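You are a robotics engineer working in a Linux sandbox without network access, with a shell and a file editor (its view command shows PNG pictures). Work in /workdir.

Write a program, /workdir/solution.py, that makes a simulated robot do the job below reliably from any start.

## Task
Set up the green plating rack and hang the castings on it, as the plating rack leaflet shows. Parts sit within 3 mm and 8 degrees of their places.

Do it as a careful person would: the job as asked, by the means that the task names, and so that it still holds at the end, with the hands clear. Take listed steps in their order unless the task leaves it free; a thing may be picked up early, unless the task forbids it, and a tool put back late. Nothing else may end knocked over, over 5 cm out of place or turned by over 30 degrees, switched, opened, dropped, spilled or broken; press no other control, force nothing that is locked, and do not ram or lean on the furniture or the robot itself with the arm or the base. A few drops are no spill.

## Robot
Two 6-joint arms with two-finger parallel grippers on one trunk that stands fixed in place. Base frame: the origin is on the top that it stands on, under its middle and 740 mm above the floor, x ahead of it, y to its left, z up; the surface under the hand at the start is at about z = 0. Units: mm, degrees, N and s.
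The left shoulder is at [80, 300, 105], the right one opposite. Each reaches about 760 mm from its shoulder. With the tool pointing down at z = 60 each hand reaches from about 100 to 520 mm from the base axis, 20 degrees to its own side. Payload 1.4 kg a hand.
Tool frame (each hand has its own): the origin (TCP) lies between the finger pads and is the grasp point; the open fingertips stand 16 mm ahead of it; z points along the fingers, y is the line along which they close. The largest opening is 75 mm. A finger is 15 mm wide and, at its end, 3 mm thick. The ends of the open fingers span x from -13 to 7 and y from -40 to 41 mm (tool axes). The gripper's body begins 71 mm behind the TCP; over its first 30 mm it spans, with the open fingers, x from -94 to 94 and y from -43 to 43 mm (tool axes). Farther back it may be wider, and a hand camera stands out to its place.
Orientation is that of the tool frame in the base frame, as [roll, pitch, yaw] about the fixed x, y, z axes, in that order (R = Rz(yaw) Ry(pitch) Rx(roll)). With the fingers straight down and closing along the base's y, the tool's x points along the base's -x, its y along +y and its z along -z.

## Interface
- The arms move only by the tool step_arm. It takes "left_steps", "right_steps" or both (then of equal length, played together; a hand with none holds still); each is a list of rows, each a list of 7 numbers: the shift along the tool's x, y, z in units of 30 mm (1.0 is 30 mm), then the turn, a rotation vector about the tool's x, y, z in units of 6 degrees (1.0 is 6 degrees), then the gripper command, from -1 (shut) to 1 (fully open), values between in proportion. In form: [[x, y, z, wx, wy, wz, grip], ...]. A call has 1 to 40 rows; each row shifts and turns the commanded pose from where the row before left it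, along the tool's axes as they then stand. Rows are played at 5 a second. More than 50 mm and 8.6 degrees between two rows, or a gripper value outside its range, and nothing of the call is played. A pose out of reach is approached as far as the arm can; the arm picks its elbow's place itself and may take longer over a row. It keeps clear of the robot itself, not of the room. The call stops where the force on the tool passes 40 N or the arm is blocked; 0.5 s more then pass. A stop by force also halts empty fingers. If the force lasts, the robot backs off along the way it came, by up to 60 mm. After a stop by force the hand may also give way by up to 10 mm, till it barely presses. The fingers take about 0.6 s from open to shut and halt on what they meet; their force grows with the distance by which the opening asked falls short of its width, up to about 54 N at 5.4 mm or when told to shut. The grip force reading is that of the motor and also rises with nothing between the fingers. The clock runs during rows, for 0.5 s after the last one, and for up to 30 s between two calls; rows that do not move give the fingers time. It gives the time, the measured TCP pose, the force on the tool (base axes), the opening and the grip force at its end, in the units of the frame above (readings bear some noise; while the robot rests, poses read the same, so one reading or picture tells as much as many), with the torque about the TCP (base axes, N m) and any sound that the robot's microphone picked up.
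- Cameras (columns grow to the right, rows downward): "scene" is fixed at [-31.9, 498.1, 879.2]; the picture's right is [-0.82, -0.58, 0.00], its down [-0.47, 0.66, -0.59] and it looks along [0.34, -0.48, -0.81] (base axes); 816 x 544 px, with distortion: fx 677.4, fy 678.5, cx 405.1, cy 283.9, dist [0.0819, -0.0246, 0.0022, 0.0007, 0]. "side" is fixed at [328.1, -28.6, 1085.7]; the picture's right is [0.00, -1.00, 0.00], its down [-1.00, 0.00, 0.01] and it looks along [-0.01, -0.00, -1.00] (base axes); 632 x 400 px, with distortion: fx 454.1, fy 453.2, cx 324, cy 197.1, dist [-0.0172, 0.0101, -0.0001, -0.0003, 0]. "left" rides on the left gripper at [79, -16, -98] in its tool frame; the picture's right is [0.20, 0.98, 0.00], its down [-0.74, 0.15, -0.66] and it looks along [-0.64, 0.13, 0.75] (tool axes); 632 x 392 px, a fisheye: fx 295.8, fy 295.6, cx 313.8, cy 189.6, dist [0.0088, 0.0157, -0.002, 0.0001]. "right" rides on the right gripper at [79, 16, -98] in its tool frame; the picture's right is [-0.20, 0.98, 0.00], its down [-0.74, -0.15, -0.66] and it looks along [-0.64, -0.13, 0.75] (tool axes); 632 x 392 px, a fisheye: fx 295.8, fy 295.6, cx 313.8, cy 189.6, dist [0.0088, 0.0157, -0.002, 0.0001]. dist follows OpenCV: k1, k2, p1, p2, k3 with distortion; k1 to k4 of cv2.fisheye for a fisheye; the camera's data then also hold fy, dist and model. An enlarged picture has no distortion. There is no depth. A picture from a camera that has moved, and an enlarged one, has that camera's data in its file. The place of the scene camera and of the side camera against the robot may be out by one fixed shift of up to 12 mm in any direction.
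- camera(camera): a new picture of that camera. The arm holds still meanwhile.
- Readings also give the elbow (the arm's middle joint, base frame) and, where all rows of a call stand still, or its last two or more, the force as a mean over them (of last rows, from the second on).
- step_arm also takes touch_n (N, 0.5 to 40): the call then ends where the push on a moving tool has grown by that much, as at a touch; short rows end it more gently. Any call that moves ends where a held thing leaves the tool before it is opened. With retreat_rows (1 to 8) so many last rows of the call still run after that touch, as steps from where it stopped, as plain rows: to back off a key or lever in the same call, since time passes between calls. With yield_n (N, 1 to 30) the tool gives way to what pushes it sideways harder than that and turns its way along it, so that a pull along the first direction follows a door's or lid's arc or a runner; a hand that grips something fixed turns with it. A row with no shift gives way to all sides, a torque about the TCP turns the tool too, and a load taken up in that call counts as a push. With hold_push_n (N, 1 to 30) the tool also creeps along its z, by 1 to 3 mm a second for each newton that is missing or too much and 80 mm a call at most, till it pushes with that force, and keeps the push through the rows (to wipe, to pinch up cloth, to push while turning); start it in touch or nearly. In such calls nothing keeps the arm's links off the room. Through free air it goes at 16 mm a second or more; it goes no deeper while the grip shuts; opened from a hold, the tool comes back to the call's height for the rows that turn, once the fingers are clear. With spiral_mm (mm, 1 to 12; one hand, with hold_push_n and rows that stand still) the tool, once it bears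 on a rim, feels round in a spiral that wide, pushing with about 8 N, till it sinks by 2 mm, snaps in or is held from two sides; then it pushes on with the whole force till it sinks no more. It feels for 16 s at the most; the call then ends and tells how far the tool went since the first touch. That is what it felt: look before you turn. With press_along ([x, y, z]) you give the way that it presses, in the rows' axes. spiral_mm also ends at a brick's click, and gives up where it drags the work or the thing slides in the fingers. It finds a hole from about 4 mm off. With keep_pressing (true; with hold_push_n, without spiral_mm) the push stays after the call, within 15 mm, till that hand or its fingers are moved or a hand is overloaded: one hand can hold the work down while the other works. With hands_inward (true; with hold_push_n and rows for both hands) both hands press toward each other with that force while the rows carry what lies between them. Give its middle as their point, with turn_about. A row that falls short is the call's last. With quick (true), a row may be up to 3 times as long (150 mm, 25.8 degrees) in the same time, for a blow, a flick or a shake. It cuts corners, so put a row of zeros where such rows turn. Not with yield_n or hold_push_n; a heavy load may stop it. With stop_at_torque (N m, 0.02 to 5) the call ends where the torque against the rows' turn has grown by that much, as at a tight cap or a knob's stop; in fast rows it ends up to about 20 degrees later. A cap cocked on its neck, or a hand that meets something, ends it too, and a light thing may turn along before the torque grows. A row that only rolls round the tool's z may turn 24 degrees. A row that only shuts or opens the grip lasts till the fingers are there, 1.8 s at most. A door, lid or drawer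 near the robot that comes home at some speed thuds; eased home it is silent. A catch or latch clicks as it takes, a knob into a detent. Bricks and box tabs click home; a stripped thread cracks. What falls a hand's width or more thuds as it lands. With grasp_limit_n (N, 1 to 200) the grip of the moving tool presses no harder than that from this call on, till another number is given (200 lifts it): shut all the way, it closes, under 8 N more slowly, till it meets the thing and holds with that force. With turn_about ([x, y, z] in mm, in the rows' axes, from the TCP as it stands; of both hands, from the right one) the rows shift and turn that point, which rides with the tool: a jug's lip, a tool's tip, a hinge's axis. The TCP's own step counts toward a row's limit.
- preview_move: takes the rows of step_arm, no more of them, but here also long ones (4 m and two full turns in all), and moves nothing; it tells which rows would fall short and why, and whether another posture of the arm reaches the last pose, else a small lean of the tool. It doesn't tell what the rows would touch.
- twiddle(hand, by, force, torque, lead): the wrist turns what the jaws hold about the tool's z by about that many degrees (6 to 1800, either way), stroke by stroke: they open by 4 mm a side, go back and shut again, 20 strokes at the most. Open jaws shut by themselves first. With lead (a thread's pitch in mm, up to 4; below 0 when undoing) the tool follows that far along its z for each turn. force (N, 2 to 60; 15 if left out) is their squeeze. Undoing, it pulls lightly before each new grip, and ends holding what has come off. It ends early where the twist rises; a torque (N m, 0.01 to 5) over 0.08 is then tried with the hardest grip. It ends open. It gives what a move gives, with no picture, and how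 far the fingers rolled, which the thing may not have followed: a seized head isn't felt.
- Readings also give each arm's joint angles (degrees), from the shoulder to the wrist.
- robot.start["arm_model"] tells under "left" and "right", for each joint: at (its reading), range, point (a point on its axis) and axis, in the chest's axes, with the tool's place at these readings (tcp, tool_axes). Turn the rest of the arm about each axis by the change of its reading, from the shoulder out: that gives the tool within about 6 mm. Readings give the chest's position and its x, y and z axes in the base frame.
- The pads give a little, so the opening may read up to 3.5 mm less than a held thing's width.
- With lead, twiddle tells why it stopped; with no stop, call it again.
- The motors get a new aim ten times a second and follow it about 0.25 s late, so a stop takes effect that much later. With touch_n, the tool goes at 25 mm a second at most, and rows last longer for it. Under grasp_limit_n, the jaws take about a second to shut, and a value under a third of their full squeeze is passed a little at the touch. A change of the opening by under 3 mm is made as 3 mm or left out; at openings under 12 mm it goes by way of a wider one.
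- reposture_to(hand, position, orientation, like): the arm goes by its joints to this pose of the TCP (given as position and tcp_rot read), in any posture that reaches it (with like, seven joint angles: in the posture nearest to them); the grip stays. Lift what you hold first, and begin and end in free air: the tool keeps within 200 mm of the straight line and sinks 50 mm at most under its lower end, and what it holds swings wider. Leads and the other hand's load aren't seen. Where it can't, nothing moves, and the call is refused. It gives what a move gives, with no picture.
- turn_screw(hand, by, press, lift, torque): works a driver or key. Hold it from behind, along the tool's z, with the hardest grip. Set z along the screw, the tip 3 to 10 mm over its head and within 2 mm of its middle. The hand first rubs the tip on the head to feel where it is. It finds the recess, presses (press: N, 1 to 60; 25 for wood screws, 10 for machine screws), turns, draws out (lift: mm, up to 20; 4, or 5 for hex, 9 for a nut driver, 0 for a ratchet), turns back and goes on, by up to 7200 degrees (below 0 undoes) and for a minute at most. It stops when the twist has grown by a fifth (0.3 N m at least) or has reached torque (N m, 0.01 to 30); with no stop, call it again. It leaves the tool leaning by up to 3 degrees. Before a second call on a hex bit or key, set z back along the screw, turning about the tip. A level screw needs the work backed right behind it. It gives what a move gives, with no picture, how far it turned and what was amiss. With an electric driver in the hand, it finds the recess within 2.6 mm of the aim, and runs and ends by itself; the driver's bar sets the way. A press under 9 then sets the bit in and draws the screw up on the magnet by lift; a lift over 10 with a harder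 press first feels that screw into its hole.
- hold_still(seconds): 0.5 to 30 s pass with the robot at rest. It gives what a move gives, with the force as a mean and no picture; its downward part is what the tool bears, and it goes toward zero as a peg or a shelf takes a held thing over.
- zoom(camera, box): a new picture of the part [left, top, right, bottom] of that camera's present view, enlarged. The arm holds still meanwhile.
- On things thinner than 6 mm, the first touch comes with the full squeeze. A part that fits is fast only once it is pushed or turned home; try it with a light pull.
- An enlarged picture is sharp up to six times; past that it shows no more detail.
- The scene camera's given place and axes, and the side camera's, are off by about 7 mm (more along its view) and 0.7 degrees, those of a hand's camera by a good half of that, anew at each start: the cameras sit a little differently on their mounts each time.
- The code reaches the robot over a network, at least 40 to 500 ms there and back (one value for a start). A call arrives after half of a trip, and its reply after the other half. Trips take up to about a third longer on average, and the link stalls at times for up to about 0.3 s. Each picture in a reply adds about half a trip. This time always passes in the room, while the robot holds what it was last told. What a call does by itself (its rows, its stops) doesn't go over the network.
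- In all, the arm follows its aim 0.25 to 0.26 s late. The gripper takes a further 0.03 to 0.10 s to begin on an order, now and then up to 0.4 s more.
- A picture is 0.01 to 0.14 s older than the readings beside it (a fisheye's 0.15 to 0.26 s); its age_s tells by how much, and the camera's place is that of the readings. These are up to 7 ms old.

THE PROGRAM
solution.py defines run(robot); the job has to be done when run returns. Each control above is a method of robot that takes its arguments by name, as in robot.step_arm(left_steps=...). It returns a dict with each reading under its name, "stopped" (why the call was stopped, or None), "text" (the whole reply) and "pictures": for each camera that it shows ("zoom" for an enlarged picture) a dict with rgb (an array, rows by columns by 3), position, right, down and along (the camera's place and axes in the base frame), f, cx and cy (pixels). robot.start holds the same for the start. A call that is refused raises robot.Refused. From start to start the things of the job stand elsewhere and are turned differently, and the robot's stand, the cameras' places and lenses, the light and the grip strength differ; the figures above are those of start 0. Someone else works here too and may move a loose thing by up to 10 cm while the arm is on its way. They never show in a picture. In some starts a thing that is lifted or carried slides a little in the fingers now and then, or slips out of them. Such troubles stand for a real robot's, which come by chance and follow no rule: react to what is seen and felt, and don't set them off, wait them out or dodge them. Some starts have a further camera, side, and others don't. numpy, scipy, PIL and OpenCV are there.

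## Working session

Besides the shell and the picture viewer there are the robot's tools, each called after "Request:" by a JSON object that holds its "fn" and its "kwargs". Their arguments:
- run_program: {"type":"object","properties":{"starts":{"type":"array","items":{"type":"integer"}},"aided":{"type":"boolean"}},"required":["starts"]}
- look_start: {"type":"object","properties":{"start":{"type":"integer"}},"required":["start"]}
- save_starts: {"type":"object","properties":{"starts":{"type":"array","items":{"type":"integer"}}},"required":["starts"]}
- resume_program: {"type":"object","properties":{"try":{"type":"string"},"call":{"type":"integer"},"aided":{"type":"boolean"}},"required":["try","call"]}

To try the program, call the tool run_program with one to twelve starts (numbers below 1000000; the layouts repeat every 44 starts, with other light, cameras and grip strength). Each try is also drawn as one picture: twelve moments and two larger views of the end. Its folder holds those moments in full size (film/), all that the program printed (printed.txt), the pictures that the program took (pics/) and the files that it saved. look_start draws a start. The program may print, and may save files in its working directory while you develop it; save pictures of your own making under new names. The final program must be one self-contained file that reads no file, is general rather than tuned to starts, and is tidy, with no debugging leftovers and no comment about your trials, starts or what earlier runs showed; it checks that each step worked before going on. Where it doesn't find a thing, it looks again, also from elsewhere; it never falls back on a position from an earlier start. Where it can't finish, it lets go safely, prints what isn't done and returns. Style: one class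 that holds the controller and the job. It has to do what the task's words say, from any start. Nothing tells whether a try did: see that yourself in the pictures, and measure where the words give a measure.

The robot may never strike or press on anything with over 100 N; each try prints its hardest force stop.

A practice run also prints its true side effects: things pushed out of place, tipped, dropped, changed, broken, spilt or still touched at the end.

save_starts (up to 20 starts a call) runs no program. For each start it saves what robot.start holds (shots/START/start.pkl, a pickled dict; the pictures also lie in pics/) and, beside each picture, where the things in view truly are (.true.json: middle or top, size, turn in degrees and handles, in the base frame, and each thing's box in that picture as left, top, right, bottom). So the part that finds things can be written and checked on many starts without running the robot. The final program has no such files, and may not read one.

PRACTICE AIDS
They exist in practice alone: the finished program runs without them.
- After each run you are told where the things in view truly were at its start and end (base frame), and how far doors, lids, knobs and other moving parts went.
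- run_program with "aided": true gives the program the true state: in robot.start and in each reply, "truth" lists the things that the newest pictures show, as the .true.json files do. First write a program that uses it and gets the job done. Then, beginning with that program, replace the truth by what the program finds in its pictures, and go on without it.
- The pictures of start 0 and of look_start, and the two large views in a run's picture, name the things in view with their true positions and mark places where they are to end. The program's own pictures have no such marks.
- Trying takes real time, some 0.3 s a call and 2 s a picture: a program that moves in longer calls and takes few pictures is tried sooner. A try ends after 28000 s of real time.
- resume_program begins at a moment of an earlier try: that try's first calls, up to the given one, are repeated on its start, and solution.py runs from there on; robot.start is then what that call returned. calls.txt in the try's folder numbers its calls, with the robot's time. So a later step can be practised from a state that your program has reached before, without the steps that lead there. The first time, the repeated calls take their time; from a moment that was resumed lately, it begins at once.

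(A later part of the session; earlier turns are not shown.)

```bash
cd /workdir && python3 g4.py | cut -c1-170 | grep -v "False False"; cat > g6.py <<'E'
s0=open('g3.py').read().split("for k in range(12)")[0]
exec(s0)
bs=j.best_stroke
def b(post,poses):
    r=bs(post,poses);print(post[1],poses[0][:2,3],round(heading(poses[0])),'->',poses[-1][:2,3],round(heading(poses[-1])),round(averted(poses[-1],-1)),r and r.arm.name,flush=True);return r
j.best_stroke=b
j.first_stroke(-1,8)
E
sed -i 's/range(9)/range(12)/' g4.py g5.py; timeout 200 python3 g6.py | awk 'NR<40 || NR%12==0'
```

```text
none 64.08457350730896
[[ -85. -125.   -0.]
 [ -85.  125.   -0.]
 [  85.  125.   -0.]
 [  85. -125.   -0.]
 [ -85. -125.   -0.]] [ 408.1   37.6 -178.2] [79.8 75.8  5.8] [59.9 19.9  9.9]
[ 0. -8.  0.  0.  0.  0.  0.  0.  0.  0.  0.  0.  0.  0.]
(64.0, 108.0, 0) 80 [430.5  93.6] 176 [ 0. -8.  0.  0.  0.  0.  0.  0.  0.  0.  0.  0.  0.  0.] True True
(64.0, 108.0, 0) 100 [417.7  86.3] 170 [ 0. -8.  0.  0.  0.  0.  0.  0.  0.  0.  0.  0.  0.  0.] True True
(64.0, 108.0, 0) 120 [402.8  73.2] 167 [ 0. -8.  0.  0.  0.  0.  0.  0.  0.  0.  0.  0.  0.  0.] True True
(64.0, 108.0, 0) 140 [388.3  56.5] 165 [ 0. -8.  0.  0.  0.  0.  0.  0.  0.  0.  0.  0.  0.  0.] True True
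(64.0, -108.0, 0) 40 [424.5  64. ] 165 [ 0. -8.  0.  0.  0.  0.  0.  0.  0.  0.  0.  0.  0.  0.] True True
(64.0, -108.0, 0) 60 [412.1  79.7] 168 [ 0. -8.  0.  0.  0.  0.  0.  0.  0.  0.  0.  0.  0.  0.] True True
(64.0, -108.0, 0) 80 [398.8  90.1] 171 [ 0. -8.  0.  0.  0.  0.  0.  0.  0.  0.  0.  0.  0.  0.] True True
(64.0, -108.0, 0) 100 [385.9  94.3] 176 [ 0. -8.  0.  0.  0.  0.  0.  0.  0.  0.  0.  0.  0.  0.] True True
(64.0, -108.0, 0) 120 [374.9  92.2] -179 [ 0. -8.  0.  0.  0.  0.  0.  0.  0.  0.  0.  0.  0.  0.] True True
(64.0, -108.0, 0) 140 [367.3  84.4] -174 [ 0. -8.  0.  0.  0.  0.  0.  0.  0.  0.  0.  0.  0.  0.] True True
(64.0, -108.0, 0) 160 [364.4  71.9] -169 [ 0.  -8.   0.   0.   0.   0.   0.   0.   0.  -0.1  0.   0.   0.   0. ] True False
108.0 [408.1  37.6] -178 -> [376.3  38. ] 165 119 right
-108.0 [376.3  38. ] 165 -> [404.4  33.1] 149 105 left
108.0 [408.1  37.6] -178 -> [388.3  56.5] 165 118 right
-108.0 [388.3  56.5] 165 -> [405.7  93. ] 150 102 left
108.0 [408.1  37.6] -178 -> [402.8  73.2] 167 119 right
108.0 [376.3  38. ] 165 -> [402.3  83.1] 155 107 right
-108.0 [408.1  37.6] -178 -> [398.8  90.1] 171 122 left
108.0 [398.8  90.1] 171 -> [408.4 131.5] 158 106 right
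-108.0 [408.1  37.6] -178 -> [385.9  94.3] 176 126 left
-108.0 [385.9  94.3] 176 -> [402.  124.3] 160 109 left
108.0 [402.  124.3] 160 -> [408.6 158.6] 145 92 right
108.0 [408.6 158.6] 145 -> [386.3 179.4] 128 72 right
-108.0 [386.3 179.4] 128 -> [404.1 156. ] 112 59 None
-108.0 [386.3 179.4] 128 -> [391.3 138.5] 114 61 None
108.0 [386.3 179.4] 128 -> [354.3 202.4] 113 54 None
108.0 [386.3 179.4] 128 -> [374.7 206. ] 111 53 None
108.0 [386.3 179.4] 128 -> [396.9 206.3] 112 55 None
108.0 [408.6 158.6] 145 -> [368.6 169.7] 130 74 right
-108.0 [368.6 169.7] 130 -> [386.  144.9] 114 60 None
108.0 [368.6 169.7] 130 -> [358.3 196.1] 113 54 None
-108.0 [368.6 169.7] 130 -> [396.3 164.7] 113 59 None
108.0 [368.6 169.7] 130 -> [380.6 196.9] 114 57 None
-108.0 [368.6 169.7] 130 -> [402.8 184.7] 115 60 None
108.0 [408.6 158.6] 145 -> [407.3 186.5] 128 73 right
108.0 [407.3 186.5] 128 -> [375.2 209.5] 113 55 None
108.0 [407.3 186.5] 128 -> [395.5 213.2] 111 54 None
108.0 [407.3 186.5] 128 -> [358.9 202.6] 116 57 None
-108.0 [407.3 186.5] 128 -> [399.4 132.9] 118 66 None
108.0 [368.6 169.7] 130 -> [402.  194.7] 116 61 None
-108.0 [368.6 169.7] 130 -> [404.7 202.9] 118 62 None
-108.0 [405.7  93. ] 150 -> [402.4  30.3] 154 110 left
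-108.0 [385.9  94.3] 176 -> [390.7 139.9] 163 110 left
108.0 [390.7 139.9] 163 -> [398.3 175.7] 148 93 right
108.0 [398.3 175.7] 148 -> [360.2 186.4] 133 75 right
-108.0 [360.2 186.4] 133 -> [377.2 159.8] 117 61 None
-108.0 [360.2 186.4] 133 -> [386.9 180. ] 116 60 None
108.0 [360.2 186.4] 133 -> [373.8 214.1] 117 58 None
-108.0 [360.2 186.4] 133 -> [393.1 200.4] 117 61 None
108.0 [398.3 175.7] 148 -> [378.  196.7] 131 74 left
108.0 [398.8 204.5] 131 -> [389.  230.9] 114 56 None
-108.0 [391.2 119.1] 165 -> [408.7 155.7] 150 98 None
-108.0 [379.  134.8] 167 -> [403.2 150.8] 150 98 None
-108.0 [390.7 139.9] 163 -> [399.6 192. ] 152 97 None
-108.0 [367.3  84.4] -174 -> [371.2 123.9] 172 118 left
-108.0 [402.  124.3] 160 -> [401.4 185.7] 155 100 None
108.0 [363.  204.3] 128 -> [373.7 231.3] 112 52 None
-108.0 [398.8  90.1] 171 -> [371.1 147.4] 173 118 left
-108.0 [373.9 223.3] 140 -> [390.9 192. ] 124 68 None
108.0 [394. 233.] 141 -> [390.4 260.1] 124 65 None
-108.0 [390.1 203.9] 140 -> [397.5 155.1] 128 75 None
-108.0 [371.4 206.3] 141 -> [396.4 195.3] 124 68 None
-108.0 [389.1 218.5] 140 -> [396.4 170. ] 128 73 None
108.0 [409.3 228.2] 141 -> [348.7 217.3] 135 75 None
-108.0 [345.  205.1] 144 -> [374.  213.7] 127 69 None
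-108.0 [355.7  70.1] -179 -> [382.   77.7] 164 114 left
-108.0 [391.9  27.3] 179 -> [408.   55.2] 163 118 left
-108.0 [358.8 211.6] 130 -> [393.  226.7] 115 57 None
108.0 [397.  221.5] 144 -> [356.9 232.6] 130 69 None
-108.0 [388.8 200.5] 157 -> [408.7 241.3] 143 86 None
108.0 [358.8 211.6] 130 -> [409.6 232.2] 121 64 None
-108.0 [402.4  30.3] 154 -> [394.4  93.7] 155 106 left
108.0 [349.1 206.3] 141 -> [367.4 236.5] 125 65 None
-108.0 [367.8 234.9] 145 -> [392.4 220.7] 129 71 None
-108.0 [361.7  49.6] -178 -> [400.   16.6] 171 128 left
108.0 [356.1 211.1] 141 -> [409.2 238.9] 134 77 None
-108.0 [380.7 182.3] 165 -> [409.4 155.7] 151 98 None
-108.0 [374.5  38.3] -162 -> [379.8  71. ] -178 132 left
-108.0 [380.7 182.3] 165 -> [398.1 218.7] 150 94 None
108.0 [385.9  94.3] 176 -> [376.1  43. ] -173 140 right
-108.0 [362.9 189.1] 127 -> [391.9 186. ] 110 54 None
-108.0 [367.7 245.7] 135 -> [399.8 258.8] 119 60 None
-108.0 [387.1 245.7] 147 -> [389.4 183.4] 143 87 None
-108.0 [393.5 195.5] 149 -> [404.9 142. ] 139 87 None
-108.0 [363.1 216.1] 149 -> [382.1 178.6] 136 79 None
-108.0 [380.2 230.2] 149 -> [407.5 256.5] 134 76 None
108.0 [365.2 197.9] 151 -> [367.6 227.8] 135 75 None
-108.0 [393.7 114.5] 162 -> [392.  175.3] 156 101 left
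-108.0 [350.6 193.2] 132 -> [375.8 250.9] 129 68 None
-108.0 [374.  195.4] 149 -> [401.3 221.7] 134 77 None
-108.0 [388.6 189.3] 163 -> [397.3 241.2] 152 94 left
```

```bash
cd /workdir && cat > g5.py <<'E'
exec(open('g3.py').read().split("for k in range(12)")[0])
j.move_rack_to(frame(386,179,rz=128))
riders=[j.rack,*j.seated('bar')]
for post,d in (((64.,108.,0),100),((64.,-108.,0),320)):
  poses=dragged(j.rack.pose,post,d);print(post,poses[-1][:2,3],heading(poses[-1]))
  for arm, (h,tilt),way in itertools.product(j.arms,((52,62),(80,62),(80,75),(40,45)),range(0,360,15)):
    g=grasp(frame(POST_X, post[1], h, rz=way), tilt, -2, 5, 7.5,0)
    racks = poses[[0, 0, -1, -1]]
    tools = racks @ g.pose @ [frame(z=-back * STRAIGHT_IN[0]) for back in (1, 0, 0, 1)]
    path = angles_for(arm.side, tools) - j.errors[arm.part][:6]
    if leeway(path).min()>0:
        o=[]
        for rack,tool,q in zip(racks,tools,path):
            balls = j.body_balls(arm, q, tool, POST_OPENING)
            o.append([j.body_gap(arm,q),j.gap(balls,MAST,riders),min(gap_to(SHAPES[r.kind], rack @ inv(j.rack.pose) @ r.pose, balls, 6.) for r in riders)])
        if np.min(o)>-10: print(arm.name,h,tilt,way,tools[1][:3,2]*10,round(leeway(path).min()),np.min(o,0))
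E
python3 g5.py
```

```text
(64.0, 108.0, 0) [374.3 205.6] 111.33388011879947
left 52 62 180 [ 5.4 -7.  -4.7] 6 [0.3 1.6 6. ]
left 80 62 180 [ 5.4 -7.  -4.7] 8 [-7.1 10.  -2.2]
right 52 62 285 [ 5.3  7.1 -4.7] 45 [22.5  1.6 -9.4]
right 80 62 270 [ 7.   5.4 -4.7] 31 [-8.2 10.  -6.9]
right 80 62 285 [ 5.3  7.1 -4.7] 45 [25.4 10.  -8.2]
right 80 62 300 [ 3.3  8.2 -4.7] 51 [62.  10.  -9.5]
right 80 75 285 [ 5.8  7.7 -2.6] 38 [23.3 -1.7  1.7]
right 80 75 300 [ 3.6  9.  -2.6] 37 [52.3 -9.  -1.6]
(64.0, -108.0, 0) [403.8 155.6] 111.52871218360443
left 52 62 195 [ 7.1 -5.3 -4.7] 30 [101.8   0.    6. ]
left 52 62 210 [ 8.2 -3.3 -4.7] 24 [72.4  1.6  6. ]
left 52 62 225 [ 8.8 -1.1 -4.7] 20 [58.5  1.6 -1.7]
left 80 62 180 [ 5.4 -7.  -4.7] 23 [135.5   5.9  -2.2]
left 80 62 195 [ 7.1 -5.3 -4.7] 30 [111.   10.   -6.8]
left 80 75 195 [ 7.7 -5.8 -2.6] 18 [75.9 -1.7  6. ]
left 80 75 210 [ 9.  -3.6 -2.6] 15 [40.1 -1.7 -0.8]
left 80 75 225 [ 9.6 -1.2 -2.6] 10 [21.  -1.7 -7.2]
```

```bash
cd /workdir && cat > e1.py <<'E'
from ed import rep, span
rep('((52, 62), (68, 60), (80, 62))','((60, 62), (52, 58), (74, 68))')
E
python3 e1.py; timeout 500 python3 g3.py
```

```text
left [  69.2 -109.4   60.6] [-0.9  0.2 -0.5] [385.9  94.3 176. ] 126 27.0
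left [  69.4 -108.    60.6] [-0.9  0.  -0.5] [402.  124.3 160. ] 109 26.5
left [  69.2 -106.6   60.6] [-0.9 -0.2 -0.5] [376.6 114.5 176.9] 124 24.8
right [ 68.6 110.7  60.6] [-0.8 -0.4 -0.5] [400.8 167.5 169.4] 115 11.4
left [  69.2 -106.6   60.6] [-0.9 -0.2 -0.5] [407.3 216.5 157.4] 101 7.4
right [ 66.7 112.6  60.6] [-0.4 -0.8 -0.5] [392.7 239.5 140.5] 82 4.9
left [  69.2 -106.6   60.6] [-0.9 -0.2 -0.5] [375.5 182.7 147.2] 90 3.3
left [  69.2 -106.6   60.6] [-0.9 -0.2 -0.5] [400.1 167.3 130.7] 77 0.5
left [  69.2 -106.6   60.6] [-0.9 -0.2 -0.5] [405.3 124.6 117.1] 66 0.5
left [ 69.2 109.4  60.6] [-0.9 -0.2 -0.5] [408.8 151.6 100.3] 48 0.3
left [ 68.6 110.7  60.6] [-0.8 -0.4 -0.5] [403.  183.6  84.1] 29 0.2
left [ 66.7 112.6  60.6] [-0.4 -0.8 -0.5] [409.7 213.5  67.6] 12 0.2
```

```bash
cd /workdir && cat > e1.py <<'E'
from ed import rep, span
rep('max(410, rack[0, 3])','max(415, rack[0, 3])')
rep('averted(rack, side) < 20','averted(rack, side) < 32')
rep('averted(self.rack.pose, side) < 28','averted(self.rack.pose, side) < 40')
rep('self.gap(balls, MAST, riders) > 8','self.gap(balls, MAST, riders) > 6')
rep('balls, 6.) > 5','balls, 6.) > 3')
rep('if leeway(path).min() > 8:','if leeway(path).min() > 5:')
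E
python3 e1.py; sed -i 's/<28/<40/' g3.py; timeout 500 python3 g3.py; cat src/dbg.txt | head -70; cat t.py
```

```text
left [  69.2 -109.4   60.6] [-0.9  0.2 -0.5] [385.9  94.3 176. ] 126 10.3
left [  69.4 -108.    60.6] [-0.9  0.  -0.5] [411.  104.7 159.1] 110 4.3
left [  69.2 -106.6   60.6] [-0.9 -0.2 -0.5] [411.  166.3 153.9] 101 0.4
right [ 66.7 112.6  60.6] [-0.4 -0.8 -0.5] [376.6 176.8 138.4] 82 0.3
left [  69.2 -106.6   60.6] [-0.9 -0.2 -0.5] [393.5 146.5 122.9] 70 0.3
left [  69.2 -106.6   60.6] [-0.9 -0.2 -0.5] [412.6 126.3 106.1] 56 0.2
left [ 68.6 110.7  60.6] [-0.8 -0.4 -0.5] [409.7 155.9  89.6] 37 0.1

# ---- development logging
import pickle,time,sys,traceback,os
np.set_printoptions(suppress=True,linewidth=200,precision=2)
LOG=open('log.txt','w');T0=time.time();D=Bag(near=0,tc=0,tm={},rack=None,n=0,calls=0,t=0,fits=[],obs=[],mv=[])
_print=print
def L(*a): _print(f'[{D.calls} {D.t:.0f}s/{time.time()-T0:.0f}]',*a,file=LOG,flush=True)
def print(*a): L('PRINT',*a,'CRASH '+traceback.format_exc() if isinstance(a[0],FAILED_MEASURES) else '')
class Spy:
    def __init__(s,r): s.r=r;s.start=r.start;s.Refused=r.Refused
    def __getattr__(s,n):
        def f(**k):
            t0=time.time();r=getattr(s.r,n)(**k);D.tm[n]=D.tm.get(n,0)+np.array([1,time.time()-t0]);D.calls+=1;D.t=r.get('t',D.t)
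            for t in r.get('truth') or []:
                if 'frame' in t['name'] and D.rack and t!=D.rack: L('!! RACK MOVED',t['centre'],t['yaw'],t['tilt'])
            if r.get('truth'): D.tc=D.calls;D.truth=r['truth'];D.rack=next((t for t in D.truth if 'frame' in t['name']),D.rack)
            if n!='zoom':
                D.last=r;ex=[l for l in r['text'].split('\n') if not l.startswith(('left_','right_','t:','chest','left joints','right joints','every row','stops so far'))]
                if ex: L('  text',n,ex)
            return r
        return f
_fit,_best=fit,best_fit
def rec(view,shape,r,hidden,guess,cov):
    who=next(n for i in range(2,9) if (n:=sys._getframe(i).f_code.co_name) not in('<genexpr>','tipped','likeliest','fit','best_fit'));k=next((k for k,s in [*SHAPES.items(),('cbar',CLOSE_UPS['bar'])] if s is shape),shape.colour);n=len(D.fits)
    L(f'  fit#{n} {who} {k} v{view.id}{view.name} sc {r.score:.2f} n{r.count}',twist(inv(guess)@r.pose) if cov is not None else np.r_[r.pose[:3,3],heading(r.pose)].round(1))
    D.fits.append(dict(v=view.id,kind=k,who=who,pose=r.pose,guess=guess,cov=cov,cam=view.pose.copy(),score=r.score,count=r.count,hidden=cv2.imencode('.png',hidden)[1]))
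def fit(view,shape,guess,cov,hidden,*a,**k):
    r=_fit(view,shape,guess,cov,hidden,*a,**k)
    if 'start' not in k and sys._getframe(1).f_code.co_name!='joint_fit': rec(view,shape,r,hidden,guess,cov)
    return r
def best_fit(view,shape,guesses,sig,hidden):
    r=_best(view,shape,guesses,sig,hidden);rec(view,shape,r,hidden,guesses,None);return r
def truly(seat):
    if not D.rack or seat.kind=='hook': return ''
    S=frame(*D.rack['centre'][:2],rz=D.rack['yaw']+90)@seat.pose@frame(-11*(seat.kind=='bar'))
    c=[np.r_[apply(inv(S),t['centre']),(t['yaw']-D.rack['yaw']+90)%180-90,t.get('tilt',0)] for t in D.truth if t['name'].endswith(seat.kind)]
    return 'TRUE '+str(min(c,key=lambda e:norm(e[:3])).round(1)) if c else ''
class Dbg(PlatingRackJob):
    def take_view(s,*a):
        v=super().take_view(*a);v.id=D.n;D.n+=1
        D.obs.append(dict(name=v.name,jpg=cv2.imencode('.jpg',v.rgb,[1,90,cv2.IMWRITE_JPEG_SAMPLING_FACTOR,cv2.IMWRITE_JPEG_SAMPLING_FACTOR_444])[1],f=v.f,centre=v.centre,pose=v.pose,hidden=cv2.imencode('.png',v.hidden)[1],call=D.calls));return v
    def sight_rack(s,arm,*a):
        v=super().sight_rack(arm,*a);D.mv.append(('rack',arm.name,arm.q,arm.aim,arm.play,inv(s.rack.pose)@v.pose,arm.mount));L('  rack',s.errors[-3:],'trim',twist(arm.trim));return v
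    def drive(s,arm,path,pace=30.,free=True):
        q0,a0=arm.q,arm.aim;super().drive(arm,path,pace,free);D.mv.append(('drive',arm.name,q0,a0,np.array(path),arm.aim,arm.q,pace,free))
    def settle(s,arm,target,about,tol,*a,**k):
        e=lambda:twist(inv(about)@s.tool_pose(arm)@inv(target)@about);e0=e();c=D.calls;super().settle(arm,target,about,tol,*a,**k);L('  settle',D.calls-c,e0.round(1),'->',e().round(1),'F',D.last[arm.name+'_force'])
    def plan(s,seat):
        p=super().plan(seat)
        if p: L('  ->',p.arm.name,p.thing.pose[:3,3].round(),'grasp',twist(p.grasp.pose).round(),'via',p.via is not None and (p.via[:3,3].round(),round(heading(p.via))),round(p.cost,1))
        return p
    def best_salvage(s):
        P=s.fallen.on_rack;L('  FALLEN',apply(P,[[0,-115,0],[0,115,0]]).round().ravel(),'prongs',-P[:3,0].round(1),'top',P[:3,2].round(1));D.mv.append(('fallen',P));p=super().best_salvage()
        K=list(itertools.product('0 0- 0+ 180 180- 180+ 90 -90 -90- -90+ 50 130 -130 -50'.split(),(0,52,-52,102,-102),(1,-1),(0,-4,4),range(-75,91,15)))
        if p: L('  SALV',p.arm.name,K[[x is p.grasp for x in salvage_grasps()].index(True)],len(p.way),round(p.cost,1))
        return p
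    def glide(s,arm,poses,*a,**k):
        super().glide(arm,poses,*a,**k)
        if arm.held and arm.held is s.fallen: L('   gl',twist(inv(poses[-1])@s.tool_pose(arm)).round(1),arm.opening,D.last[arm.name+'_force'])
    def inspect(s,arm,seat):
        super().inspect(arm,seat);seat.kind in RADIUS or not seat.thing or L('  MISS',seat.kind,(inv(seat.pose)@seat.thing.on_rack)[:3,3].round(1),np.round(s.seat_miss(seat),1),'yaw %.0f'%((heading(seat.thing.on_rack)+90)%180-90),truly(seat))
    def set_grip(s,arm,o): super().set_grip(arm,o);L('  grip',o,arm.opening,truly(D.seat) if o and s.busy and D.near else '')
    def bring(s,arm,p,*a,**k):
        r=super().bring(arm,p,*a,**k);D.near=1;D.lm=(s.held_miss(arm,p).round(1),truly(D.seat))
        if not r: L('  BLOCKED',*D.lm,'F',D.last[arm.name+'_force'])
        return r
    def touch_down(s,arm,t):
        r=super().touch_down(arm,t);L('  TOUCH %.1f'%r,twist(inv(t)@s.tool_pose(arm)).round(1),'F',D.last[arm.name+'_force']);return r
    def let_go(s,arm):
        if D.near: L('  before',*D.lm)
NOSIDE=False;MAXBAD=14;ATTEMPTS=10
def main(j):
    j.run()
```

```bash
cd /workdir && sed -n 70,200p src/dbg.txt; cat > t13.py <<'E'
NOSIDE=False;MAXBAD=12
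def _drag(s,arm,grasp,way):
    w=s.rack.pose@way[-1];L('DRAG',arm.name,grasp.pose[:3,3],'from',s.errors[-3:],'to',w[:2,3],heading(w))
    PlatingRackJob.drag(s,arm,grasp,way);L('DRAGGED',s.errors[-3:])
def _ease(s,arm):
    L('  ease F',D.last[arm.name+'_force']);PlatingRackJob.ease(s,arm)
Dbg.drag=_drag;Dbg.ease=_ease
def main(j):
    for n in j.fixed: j.overview(n)
    for a in j.arms: j.attempt(j.raise_arm,a)
    j.get_ready()
    j.complete(j.seats[:3])
    j.attempt(j.turn_rack)
E
./mk.sh t13.py
```

```text
        if D.near: L('  before',*D.lm)
        super().let_go(arm)
    def remeasure(s,t,views):
        r=super().remeasure(t,views);t.sc=r.score
        for v in views: D.fits.append(dict(v=v.id,kind=t.kind,who='review',pose=r.pose,guess=t.pose,cov=None,cam=v.pose.copy(),score=r.score,count=r.count,hidden=cv2.imencode('.png',s.masked_for(v,t))[1]))
        return r
    def review(s):
        super().review()
        if D.tc<D.calls-2: s.set_grip(s.arms[0],s.arms[0].grip)
        for t in s.seats:
            if t.thing and (t.kind==D.seat.kind or not s.is_done(t)): L('  REVIEW',t.kind,(inv(t.pose)@t.thing.on_rack)[:3,3].round(1),'%.0f'%s.seat_miss(t)[1],'yaw %.0f s%.2f'%((heading(t.thing.on_rack)+90)%180-90,t.thing.sc),truly(t))
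    def sight_at_rack(s,arm,t,*a):
        r=super().sight_at_rack(arm,t,*a)
        if arm.held: L('  seen',r,(inv(D.seat.pose)@inv(s.rack.pose)@t.pose)[:3,3].round(1),truly(D.seat))
        return r
    def sight_part(s,arm,t,*a):
        r=super().sight_part(arm,t,*a);c=[x['centre']+[x['yaw'],x.get('tilt',0)] for x in getattr(D,'truth',[]) if x['name'].endswith(t.kind)]
        if c: L('  is',min(c,key=lambda x:norm(x[:3]-t.pose[:3,3])))
        return r
    def correct_arm(s,arm,a,b):
        t=s.tool_pose(arm);super().correct_arm(arm,a,b);L('  CORRECT',arm.name,b.round(),(b-a).round(1),(apply(s.tool_pose(arm)@inv(t),a)-a).round(1))
    def work_on(s,seat):
        D.seat=seat;D.near=0;super().work_on(seat)
    def recover(s):
        D.bad=getattr(D,'bad',0)+1
        if D.bad>MAXBAD or sum(len(a.bumps) for a in s.arms)>4: raise KeyError('enough')
        super().recover()
    def dump(s):
        st={k:v for k,v in vars(s).items() if k not in('robot','lenses','drive','get_in_step')}
        for v in s.overviews: v.cache={}
        for k in range(0,len(D.obs),200): pickle.dump(D.obs[k:k+200],open(f'obs{k:04d}.pkl','wb'))
        pickle.dump(dict(fits=D.fits,mv=D.mv,st=st,truth=getattr(D,'truth',None)),open('dbg.pkl','wb'))
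def traced(name):
    f=getattr(Dbg,name)
    def g(s,*a,**k):
        L(name,*[getattr(x,'name',None) or getattr(x,'kind','') for x in a if isinstance(x,Bag)])
        try: return f(s,*a,**k)
        except Setback as e: L('!!',name,e);raise
    setattr(Dbg,name,g)
for n in('find_rack','calibrate_arm','survey','travel','pick','seat_part','set_down','recover','plan','inspect','turn_hook','take_out','shift_casting','review','look_closer','salvage','draw_out','drag','first_stroke','find_fallen_bar'):
    if hasattr(Dbg,n): traced(n)
def run(robot):
    if NOSIDE: robot.start['pictures'].pop('side',None)
    j=Dbg(Spy(robot))
    try: main(j)
    except Exception: L(traceback.format_exc());_print(traceback.format_exc()[-90:])
    finally: L('TIME',D.tm);j.dump();sys.stdout.write(' '.join(f'{s.kind[0]}{"%.1f/%.0f"%j.seat_miss(s) if s.thing else "-"}' for s in j.seats))
2958 solution.py
```

Request:
{"fn": "run_program", "kwargs": {"starts": [27,71], "aided": true}}

```text
start 27: the program ran to its end; ended at 2152 s after 825 calls; force stops 3, the hardest at 44 N; side effects: none; picture: runs/084_start27/film.png
truly, at the start (base frame, mm): plating rack frame middle [404.0, 41.0, 108.0], turned 92.0 degrees; pronged bar middle [300.0, 217.0, 9.0], turned 2.0 degrees; pronged bar middle [303.0, 276.0, 9.0], turned -1.0 degrees; pronged bar middle [432.0, 355.0, 9.0], turned 2.0 degrees; cast ring middle [236.0, -54.0, 12.0], turned 134.0 degrees; cast ring middle [473.0, -137.0, 12.0], turned -180.0 degrees; cast ring middle [440.0, -305.0, 12.0], turned 119.0 degrees; cast ring middle [265.0, -95.0, 12.0], turned 122.0 degrees; cast medium hoop middle [300.0, -206.0, 20.0], turned -90.0 degrees; cast medium hoop middle [340.0, -206.0, 20.0], turned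 -90.0 degrees; cast medium hoop middle [380.0, -205.0, 20.0], turned -90.0 degrees; cast medium hoop middle [420.0, -205.0, 20.0], turned -90.0 degrees; cast large hoop middle [300.0, -150.0, 23.0], turned -90.0 degrees; cast large hoop middle [340.0, -150.0, 23.0], turned -90.0 degrees; cast large hoop middle [380.0, -149.0, 23.0], turned -90.0 degrees; cast large hoop middle [420.0, -149.0, 23.0], turned -90.0 degrees
truly, at the end (base frame, mm): plating rack frame middle [394.0, 146.0, 108.0], turned 22.0 degrees; pronged bar middle [403.0, 121.0, 121.0], turned 22.0 degrees; pronged bar middle [420.0, 80.0, 71.0], turned 22.0 degrees; pronged bar middle [386.0, 163.0, 171.0], turned 22.0 degrees; cast ring middle [236.0, -54.0, 12.0], turned 134.0 degrees; cast ring middle [473.0, -137.0, 12.0], turned -180.0 degrees; cast ring middle [440.0, -305.0, 12.0], turned 119.0 degrees; cast ring middle [265.0, -95.0, 12.0], turned 122.0 degrees; cast medium hoop middle [300.0, -206.0, 20.0], turned -90.0 degrees; cast medium hoop middle [340.0, -206.0, 20.0], turned -90.0 degrees; cast medium hoop middle [380.0, -205.0, 20.0], turned -90.0 degrees; cast medium hoop middle [420.0, -205.0, 20.0], turned -90.0 degrees; cast large hoop middle [300.0, -150.0, 23.0], turned -90.0 degrees; cast large hoop middle [340.0, -150.0, 23.0], turned -90.0 degrees; cast large hoop middle [380.0, -149.0, 23.0], turned -90.0 degrees; cast large hoop middle [420.0, -149.0, 23.0], turned -90.0 degrees
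b1.0/2 b0.4/2 b0.6/1 r- r- r- r- m- m- m- m- l- l- l- l- h- h-

start 71: the program ran to its end; ended at 2700 s after 1122 calls; force stops 0; side effects: none; picture: runs/084_start71/film.png
truly, at the start (base frame, mm): plating rack frame middle [404.0, 41.0, 108.0], turned 92.0 degrees; pronged bar middle [300.0, 217.0, 9.0], turned 2.0 degrees; pronged bar middle [303.0, 276.0, 9.0], turned -1.0 degrees; pronged bar middle [432.0, 355.0, 9.0], turned 2.0 degrees; cast ring middle [236.0, -54.0, 12.0], turned 134.0 degrees; cast ring middle [473.0, -137.0, 12.0], turned -180.0 degrees; cast ring middle [440.0, -305.0, 12.0], turned 119.0 degrees; cast ring middle [265.0, -95.0, 12.0], turned 122.0 degrees; cast medium hoop middle [300.0, -206.0, 20.0], turned -90.0 degrees; cast medium hoop middle [340.0, -206.0, 20.0], turned -90.0 degrees; cast medium hoop middle [380.0, -205.0, 20.0], turned -90.0 degrees; cast medium hoop middle [420.0, -205.0, 20.0], turned -90.0 degrees; cast large hoop middle [300.0, -150.0, 23.0], turned -90.0 degrees; cast large hoop middle [340.0, -150.0, 23.0], turned -90.0 degrees; cast large hoop middle [380.0, -149.0, 23.0], turned -90.0 degrees; cast large hoop middle [420.0, -149.0, 23.0], turned -90.0 degrees
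truly, at the end (base frame, mm): plating rack frame middle [340.0, 110.0, 108.0], turned 113.0 degrees; pronged bar middle [322.0, 103.0, 171.0], turned 113.0 degrees; pronged bar middle [405.0, 138.0, 71.0], turned 113.0 degrees; pronged bar middle [363.0, 121.0, 121.0], turned 113.0 degrees; cast ring middle [236.0, -54.0, 12.0], turned 134.0 degrees; cast ring middle [473.0, -137.0, 12.0], turned -180.0 degrees; cast ring middle [440.0, -305.0, 12.0], turned 119.0 degrees; cast ring middle [265.0, -95.0, 12.0], turned 122.0 degrees; cast medium hoop middle [300.0, -206.0, 20.0], turned -90.0 degrees; cast medium hoop middle [340.0, -206.0, 20.0], turned -90.0 degrees; cast medium hoop middle [380.0, -205.0, 20.0], turned -90.0 degrees; cast medium hoop middle [420.0, -205.0, 20.0], turned -90.0 degrees; cast large hoop middle [300.0, -150.0, 23.0], turned -90.0 degrees; cast large hoop middle [340.0, -150.0, 23.0], turned -90.0 degrees; cast large hoop middle [380.0, -149.0, 23.0], turned -90.0 degrees; cast large hoop middle [420.0, -149.0, 23.0], turned -90.0 degrees
b0.8/1 b0.6/1 b0.4/1 r- r- r- r- m- m- m- m- l- l- l- l- h- h-
```

```bash
cd /workdir && for s in 27 71; do echo == $s; grep -n "DRAG\|ease F\|PRINT\|first_stroke\|text\|TIME\|calibrate_arm" runs/084_start$s/log.txt | awk '/first_stroke/{f=1} f' | cut -c1-210 | head -90; done
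```

```text
== 27
467:[315 758s/569] first_stroke
468:[315 758s/600] first_stroke
469:[315 758s/604] DRAG right [ 68.64 110.68  60.58] from [ 408.98   36.68 -178.39] to [377.17  37.09] 165.32764531461723
475:[322 813s/640]   ease F [6.3, -3.9, -0.1]
479:[326 821s/647] DRAGGED [379.28  34.03 170.55]
509:[340 840s/669] first_stroke
510:[340 840s/672] DRAG left [  69.17 -109.39   60.58] from [379.28  34.03 170.55] to [403.65  47.79] 153.74225329679695
517:[348 886s/694]   ease F [-20.0, -1.7, 5.5]
524:[352 897s/705] PRINT the left hand does not see the rack where it was 
558:[370 927s/736] first_stroke
559:[370 927s/738] DRAG left [ 69.17 106.61  60.58] from [391.97  40.   166.33] to [400.62  78.08] 151.7646696456977
565:[376 964s/760]   ease F [-2.5, -13.2, 0.3]
569:[380 974s/769] DRAGGED [372.29  63.44 154.69]
600:[394 990s/793] first_stroke
601:[394 990s/793] DRAG left [  69.17 -106.61   60.58] from [372.29  63.44 154.69] to [397.71  43.14] 138.7766914661817
607:[400 1024s/809]   text step_arm ['stopped in row 13 (left hand): the force on the tool passed its limit at 40 N (the readings are from after the stop); the commanded pose is now the measured one']
609:[402 1026s/811] PRINT the left arm stopped: stopped in row 13 (left hand): the force on the tool passed its limit at 40 N (the readings are from after the stop); the commanded pose is now the measured one 
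644:[421 1056s/842] first_stroke
645:[421 1056s/842] DRAG left [  69.35 -108.     60.58] from [374.07  62.97 154.08] to [399.92  86.74] 138.35168863489713
652:[428 1093s/863]   ease F [-17.1, -4.3, 1.3]
660:[432 1104s/873] DRAGGED [385.92  71.49 148.01]
690:[446 1123s/897] first_stroke
691:[446 1123s/897] DRAG left [  69.17 -106.61   60.58] from [385.92  71.49 148.01] to [413.94  77.64] 131.29361247110543
697:[453 1168s/921]   ease F [-13.7, 3.1, 0.6]
701:[457 1176s/928] DRAGGED [408.12  73.38 139.76]
731:[471 1192s/953] first_stroke
732:[471 1192s/958] DRAG left [  69.17 -106.61   60.58] from [408.12  73.38 139.76] to [408.1  135.04] 144.86197552869643
738:[478 1239s/982]   ease F [6.3, -15.6, -1.2]
742:[482 1250s/993] DRAGGED [398.36  93.11 144.59]
771:[495 1266s/1017] first_stroke
772:[495 1266s/1018] DRAG left [  69.17 -106.61   60.58] from [398.36  93.11 144.59] to [406.45 156.42] 143.208991698144
778:[502 1308s/1039]   ease F [-5.8, -15.8, 0.2]
782:[506 1321s/1050] DRAGGED [394.68 107.22 143.4 ]
812:[520 1340s/1074] first_stroke
813:[520 1340s/1074] DRAG left [  69.17 -106.61   60.58] from [394.68 107.22 143.4 ] to [412.2   73.56] 128.58564459607774
819:[527 1382s/1096]   ease F [-8.3, 8.8, -0.4]
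824:[531 1392s/1105] DRAGGED [418.95 104.34 134.24]
854:[545 1411s/1127] first_stroke
855:[545 1411s/1128] DRAG left [ 69.17 106.61  60.58] from [418.95 104.34 134.24] to [411.15 130.73] 117.38354271913816
861:[552 1449s/1152]   ease F [-2.5, -7.5, 0.9]
865:[556 1457s/1158] DRAGGED [406.23 133.77 121.78]
898:[577 1486s/1184] first_stroke
899:[577 1486s/1203] DRAG left [  69.17 -106.61   60.58] from [406.23 133.77 121.78] to [390.12 163.2 ] 137.78343061108126
905:[583 1534s/1229]   ease F [9.3, -3.7, 0.0]
909:[587 1541s/1235] DRAGGED [384.43 153.56 133.46]
943:[608 1569s/1262] first_stroke
944:[608 1569s/1263] DRAG left [  69.17 -106.61   60.58] from [384.43 153.56 133.46] to [401.45 126.61] 117.42824095706186
950:[614 1599s/1281]   ease F [-8.0, 7.5, 0.0]
954:[618 1608s/1287] DRAGGED [406.37 148.16 124.8 ]
989:[639 1634s/1315] first_stroke
990:[639 1634s/1316] DRAG left [  69.17 -106.61   60.58] from [406.37 148.16 124.8 ] to [411.26 109.58] 110.19106694911498
996:[645 1663s/1332]   ease F [-6.5, 9.4, -0.1]
1001:[649 1673s/1339] DRAGGED [424.49 141.34 117.49]
1038:[671 1701s/1369] first_stroke
1039:[671 1701s/1422] first_stroke
1040:[671 1701s/1422] DRAG left [  69.17 -106.61   60.58] from [424.49 141.34 117.49] to [414.56  94.73] 105.27751222328973
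1046:[677 1762s/1448]   ease F [-7.1, 12.9, 1.1]
1050:[681 1773s/1458] DRAGGED [434.13 134.61 113.05]
1086:[703 1802s/1487] first_stroke
1087:[703 1802s/1489] DRAG left [ 69.17 109.39  60.58] from [434.13 134.61 113.05] to [395.61 163.57] 100.5890868172365
1093:[709 1829s/1508]   ease F [7.3, -9.1, -6.6]
1097:[713 1836s/1513] DRAGGED [404.54 166.76 102.38]
1131:[733 1862s/1539] first_stroke
1132:[733 1862s/1567] DRAG left [ 69.35 108.    60.58] from [404.54 166.76 102.38] to [399.72 140.  ] 119.23940339737425
1137:[739 1918s/1590]   text step_arm ['stopped in row 24 (left hand): the force on the tool passed its limit at 44 N (the readings are from after the stop); the commanded pose is now the measured one']
1139:[741 1920s/1592] PRINT the left arm stopped: stopped in row 24 (left hand): the force on the tool passed its limit at 44 N (the readings are from after the stop); the commanded pose is now the measured one
1173:[764 1961s/1623] first_stroke
1174:[764 1961s/1647] DRAG left [ 69.35 108.    60.58] from [404.14 166.79 102.71] to [399.11 140.07] 119.57716946250508
1181:[771 2015s/1670]   text step_arm ['stopped in row 25 (left hand): the force on the tool passed its limit at 40 N (the readings are from after the stop); the commanded pose is now the measured one']
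1183:[773 2018s/1672] PRINT the left arm stopped: stopped in row 25 (left hand): the force on the tool passed its limit at 40 N (the readings are from after the stop); the commanded pose is now the measured one
1219:[796 2055s/1703] first_stroke
1220:[796 2055s/1731] DRAG left [ 69.35 108.    60.58] from [404.14 166.08 102.91] to [398.98 139.39] 119.77610604634414
1227:[804 2117s/1759]   ease F [2.6, 6.9, 2.3]
1231:[808 2125s/1765] DRAGGED [397.93 142.48 111.65]
1260:[825 2148s/1786] first_stroke
1261:[825 2148s/1822] first_stroke
1262:[825 2148s/1866] PRINT no room to turn the rack 
1263:[825 2148s/1866] TIME {'zoom': array([441.  , 392.65]), 'reposture_to': array([30.  , 65.13]), 'step_arm': array([354.  , 929.22])}
== 71
531:[310 694s/560] first_stroke
532:[310 694s/596] first_stroke
533:[310 694s/597] DRAG left [ 69.35 108.    60.58] from [ 410.93   39.43 -178.09] to [379.26  39.95] 165.60444391469187
540:[317 746s/630]   ease F [7.9, -7.1, -3.9]
544:[321 753s/636] DRAGGED [381.71  45.65 170.58]
573:[335 772s/659] first_stroke
574:[335 772s/664] DRAG left [ 69.17 109.39  60.58] from [381.71  45.65 170.58] to [407.3   94.35] 161.27511909070287
580:[342 815s/687]   ease F [-6.7, -17.0, -1.2]
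586:[346 826s/697] DRAGGED [371.07  53.32 164.56]
618:[361 845s/721] first_stroke
619:[361 845s/723] DRAG right [ 68.64 110.68  60.58] from [371.07  53.32 164.56] to [410.6  100.18] 159.3476249608467
627:[369 891s/749]   ease F [-7.6, -20.5, 0.8]
635:[373 901s/758] DRAGGED [392.12  72.77 169.91]
665:[387 913s/778] first_stroke
666:[387 913s/779] DRAG left [  69.35 -108.     60.58] from [392.12  72.77 169.91] to [408.66 106.45] 154.6527025122559
673:[395 950s/798]   ease F [-16.4, -7.3, 2.0]
682:[399 962s/811] DRAGGED [397.41  78.32 166.89]
713:[413 973s/828] first_stroke
714:[413 973s/834] DRAG left [  69.35 -108.     60.58] from [397.41  78.32 166.89] to [382.12 140.11] 164.90440856381454
720:[419 1005s/854]   ease F [6.6, -12.6, 0.6]
725:[423 1016s/864] DRAGGED [374.98 109.79 164.  ]
756:[437 1025s/881] first_stroke
757:[437 1025s/887] DRAG left [  69.35 -108.     60.58] from [374.98 109.79 164.  ] to [403.2   83.82] 149.27333604702187
763:[443 1059s/907]   ease F [-10.5, 9.4, 0.8]
769:[447 1068s/919] DRAGGED [402.69 116.02 153.28]
801:[462 1077s/939] first_stroke
802:[462 1077s/952] DRAG left [  69.17 -106.61   60.58] from [402.69 116.02 153.28] to [374.01 144.18] 167.95903913032953
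808:[468 1118s/977]   ease F [9.0, -3.1, -0.7]
812:[472 1126s/983] DRAGGED [373.05 131.58 166.19]
848:[492 1144s/1007] first_stroke
849:[492 1144s/1010] DRAG left [  69.35 -108.     60.58] from [373.05 131.58 166.19] to [400.39  85.92] 156.06880080890542
855:[498 1168s/1027]   ease F [-9.2, 14.0, 1.2]
860:[502 1181s/1039] DRAGGED [396.99 134.15 157.05]
894:[522 1188s/1061] first_stroke
895:[522 1188s/1065] DRAG left [  69.17 -106.61   60.58] from [396.99 134.15 157.05] to [408.34 188.5 ] 147.6005524831748
901:[528 1219s/1080]   ease F [-18.2, -11.1, 5.3]
906:[532 1231s/1090] DRAGGED [392.43 149.79 150.52]
939:[551 1237s/1110] first_stroke
940:[551 1237s/1110] DRAG left [  69.17 -106.61   60.58] from [392.43 149.79 150.52] to [411.82 111.58] 136.89590441758406
946:[557 1266s/1127]   ease F [-7.8, 11.4, -0.7]
951:[561 1277s/1135] DRAGGED [415.27 149.69 142.05]
984:[580 1282s/1153] first_stroke
985:[580 1282s/1197] first_stroke
986:[580 1282s/1202] DRAG left [  69.17 -106.61   60.58] from [415.27 149.69 142.05] to [414.33  88.81] 136.4620620721952
992:[586 1336s/1223]   ease F [-9.4, 16.3, 5.6]
997:[590 1349s/1233] DRAGGED [419.09 146.37 140.17]
1030:[609 1354s/1251] first_stroke
1031:[609 1354s/1264] DRAG left [  69.17 -106.61   60.58] from [419.09 146.37 140.17] to [408.43 200.19] 149.94371765603265
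1037:[615 1393s/1284]   ease F [9.9, -11.6, -0.6]
1041:[619 1403s/1292] DRAGGED [404.86 166.64 148.22]
1077:[641 1417s/1314] first_stroke
1078:[641 1417s/1323] DRAG right [ 67.79 111.79  60.58] from [404.86 166.64 148.22] to [396.43 131.2 ] 163.69273674911068
1085:[648 1453s/1343]   ease F [-0.5, 13.3, -3.5]
1091:[652 1462s/1350] DRAGGED [387.07 147.93 158.12]
1126:[673 1472s/1373] first_stroke
1127:[673 1472s/1389] DRAG left [  69.17 -106.61   60.58] from [387.07 147.93 158.12] to [409.74 105.53] 146.05410874393488
1133:[679 1514s/1408]   ease F [-7.9, 11.4, 0.1]
1138:[683 1526s/1418] DRAGGED [409.66 149.9  150.45]
1171:[702 1533s/1439] first_stroke
1172:[702 1533s/1445] DRAG left [  69.17 -106.61   60.58] from [409.66 149.9  150.45] to [386.24 194.18] 162.2454650831444
1178:[708 1567s/1463]   ease F [11.6, -8.5, -0.9]
1182:[712 1577s/1471] DRAGGED [387.34 172.16 160.82]
1217:[733 1583s/1494] first_stroke
1218:[733 1583s/1511] DRAG left [  69.35 -108.     60.58] from [387.34 172.16 160.82] to [380.62 124.73] 172.94586014875964
1224:[739 1629s/1533]   ease F [0.5, 15.9, 1.8]
1231:[743 1642s/1544] PRINT the left hand does not see the rack where it was 
1266:[760 1660s/1565] first_stroke
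1267:[760 1660s/1608] DRAG right [ 66.68 112.64  60.58] from [369.37 166.32 166.91] to [373.74 130.91] -177.4653444987428
1274:[767 1724s/1637]   ease F [-1.3, 12.7, 1.4]
1281:[771 1732s/1645] PRINT the right hand does not see the rack where it was 
1321:[798 1778s/1679] first_stroke
1322:[798 1778s/1726] first_stroke
1323:[798 1778s/1736] DRAG left [  69.17 -106.61   60.58] from [367.75 141.9  175.61] to [337.25 140.38] -167.9197034239214
1329:[804 1831s/1764]   ease F [8.9, 5.2, -5.4]
1333:[808 1837s/1768] DRAGGED [ 336.46  137.77 -171.72]
1368:[827 1854s/1786] first_stroke
1369:[827 1854s/1821] DRAG right [ 68.64 110.68  60.58] from [ 336.46  137.77 -171.72] to [352.79 105.17] -156.24798548201926
1377:[831 1898s/1837] PRINT the right hand does not see the rack where it was 
1406:[844 1915s/1854] first_stroke
1407:[844 1915s/1890] DRAG right [ 68.64 110.68  60.58] from [ 336.46  137.77 -171.72] to [352.79 105.17] -156.24798548201926
1413:[850 1971s/1919]   ease F [-11.8, 5.5, 0.0]
1420:[854 1982s/1929] PRINT the right hand does not see the rack where it was 
1456:[874 2020s/1959] first_stroke
1457:[874 2020s/1969] DRAG right [  69.17 -106.61   60.58] from [ 339.87  124.88 -166.38] to [365.78  79.16] -155.9763359847164
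1463:[881 2061s/1992]   ease F [-5.0, 13.1, -3.1]
1467:[885 2071s/2001] DRAGGED [ 326.5   105.88 -157.75]
1496:[898 2082s/2018] first_stroke
1497:[898 2082s/2034] DRAG right [  69.35 -108.     60.58] from [ 326.5   105.88 -157.75] to [367.29  63.76] -150.46509346804723
1503:[904 2126s/2058]   ease F [-8.1, 12.9, -2.2]
1507:[908 2138s/2069] DRAGGED [ 319.27   94.96 -152.56]
```

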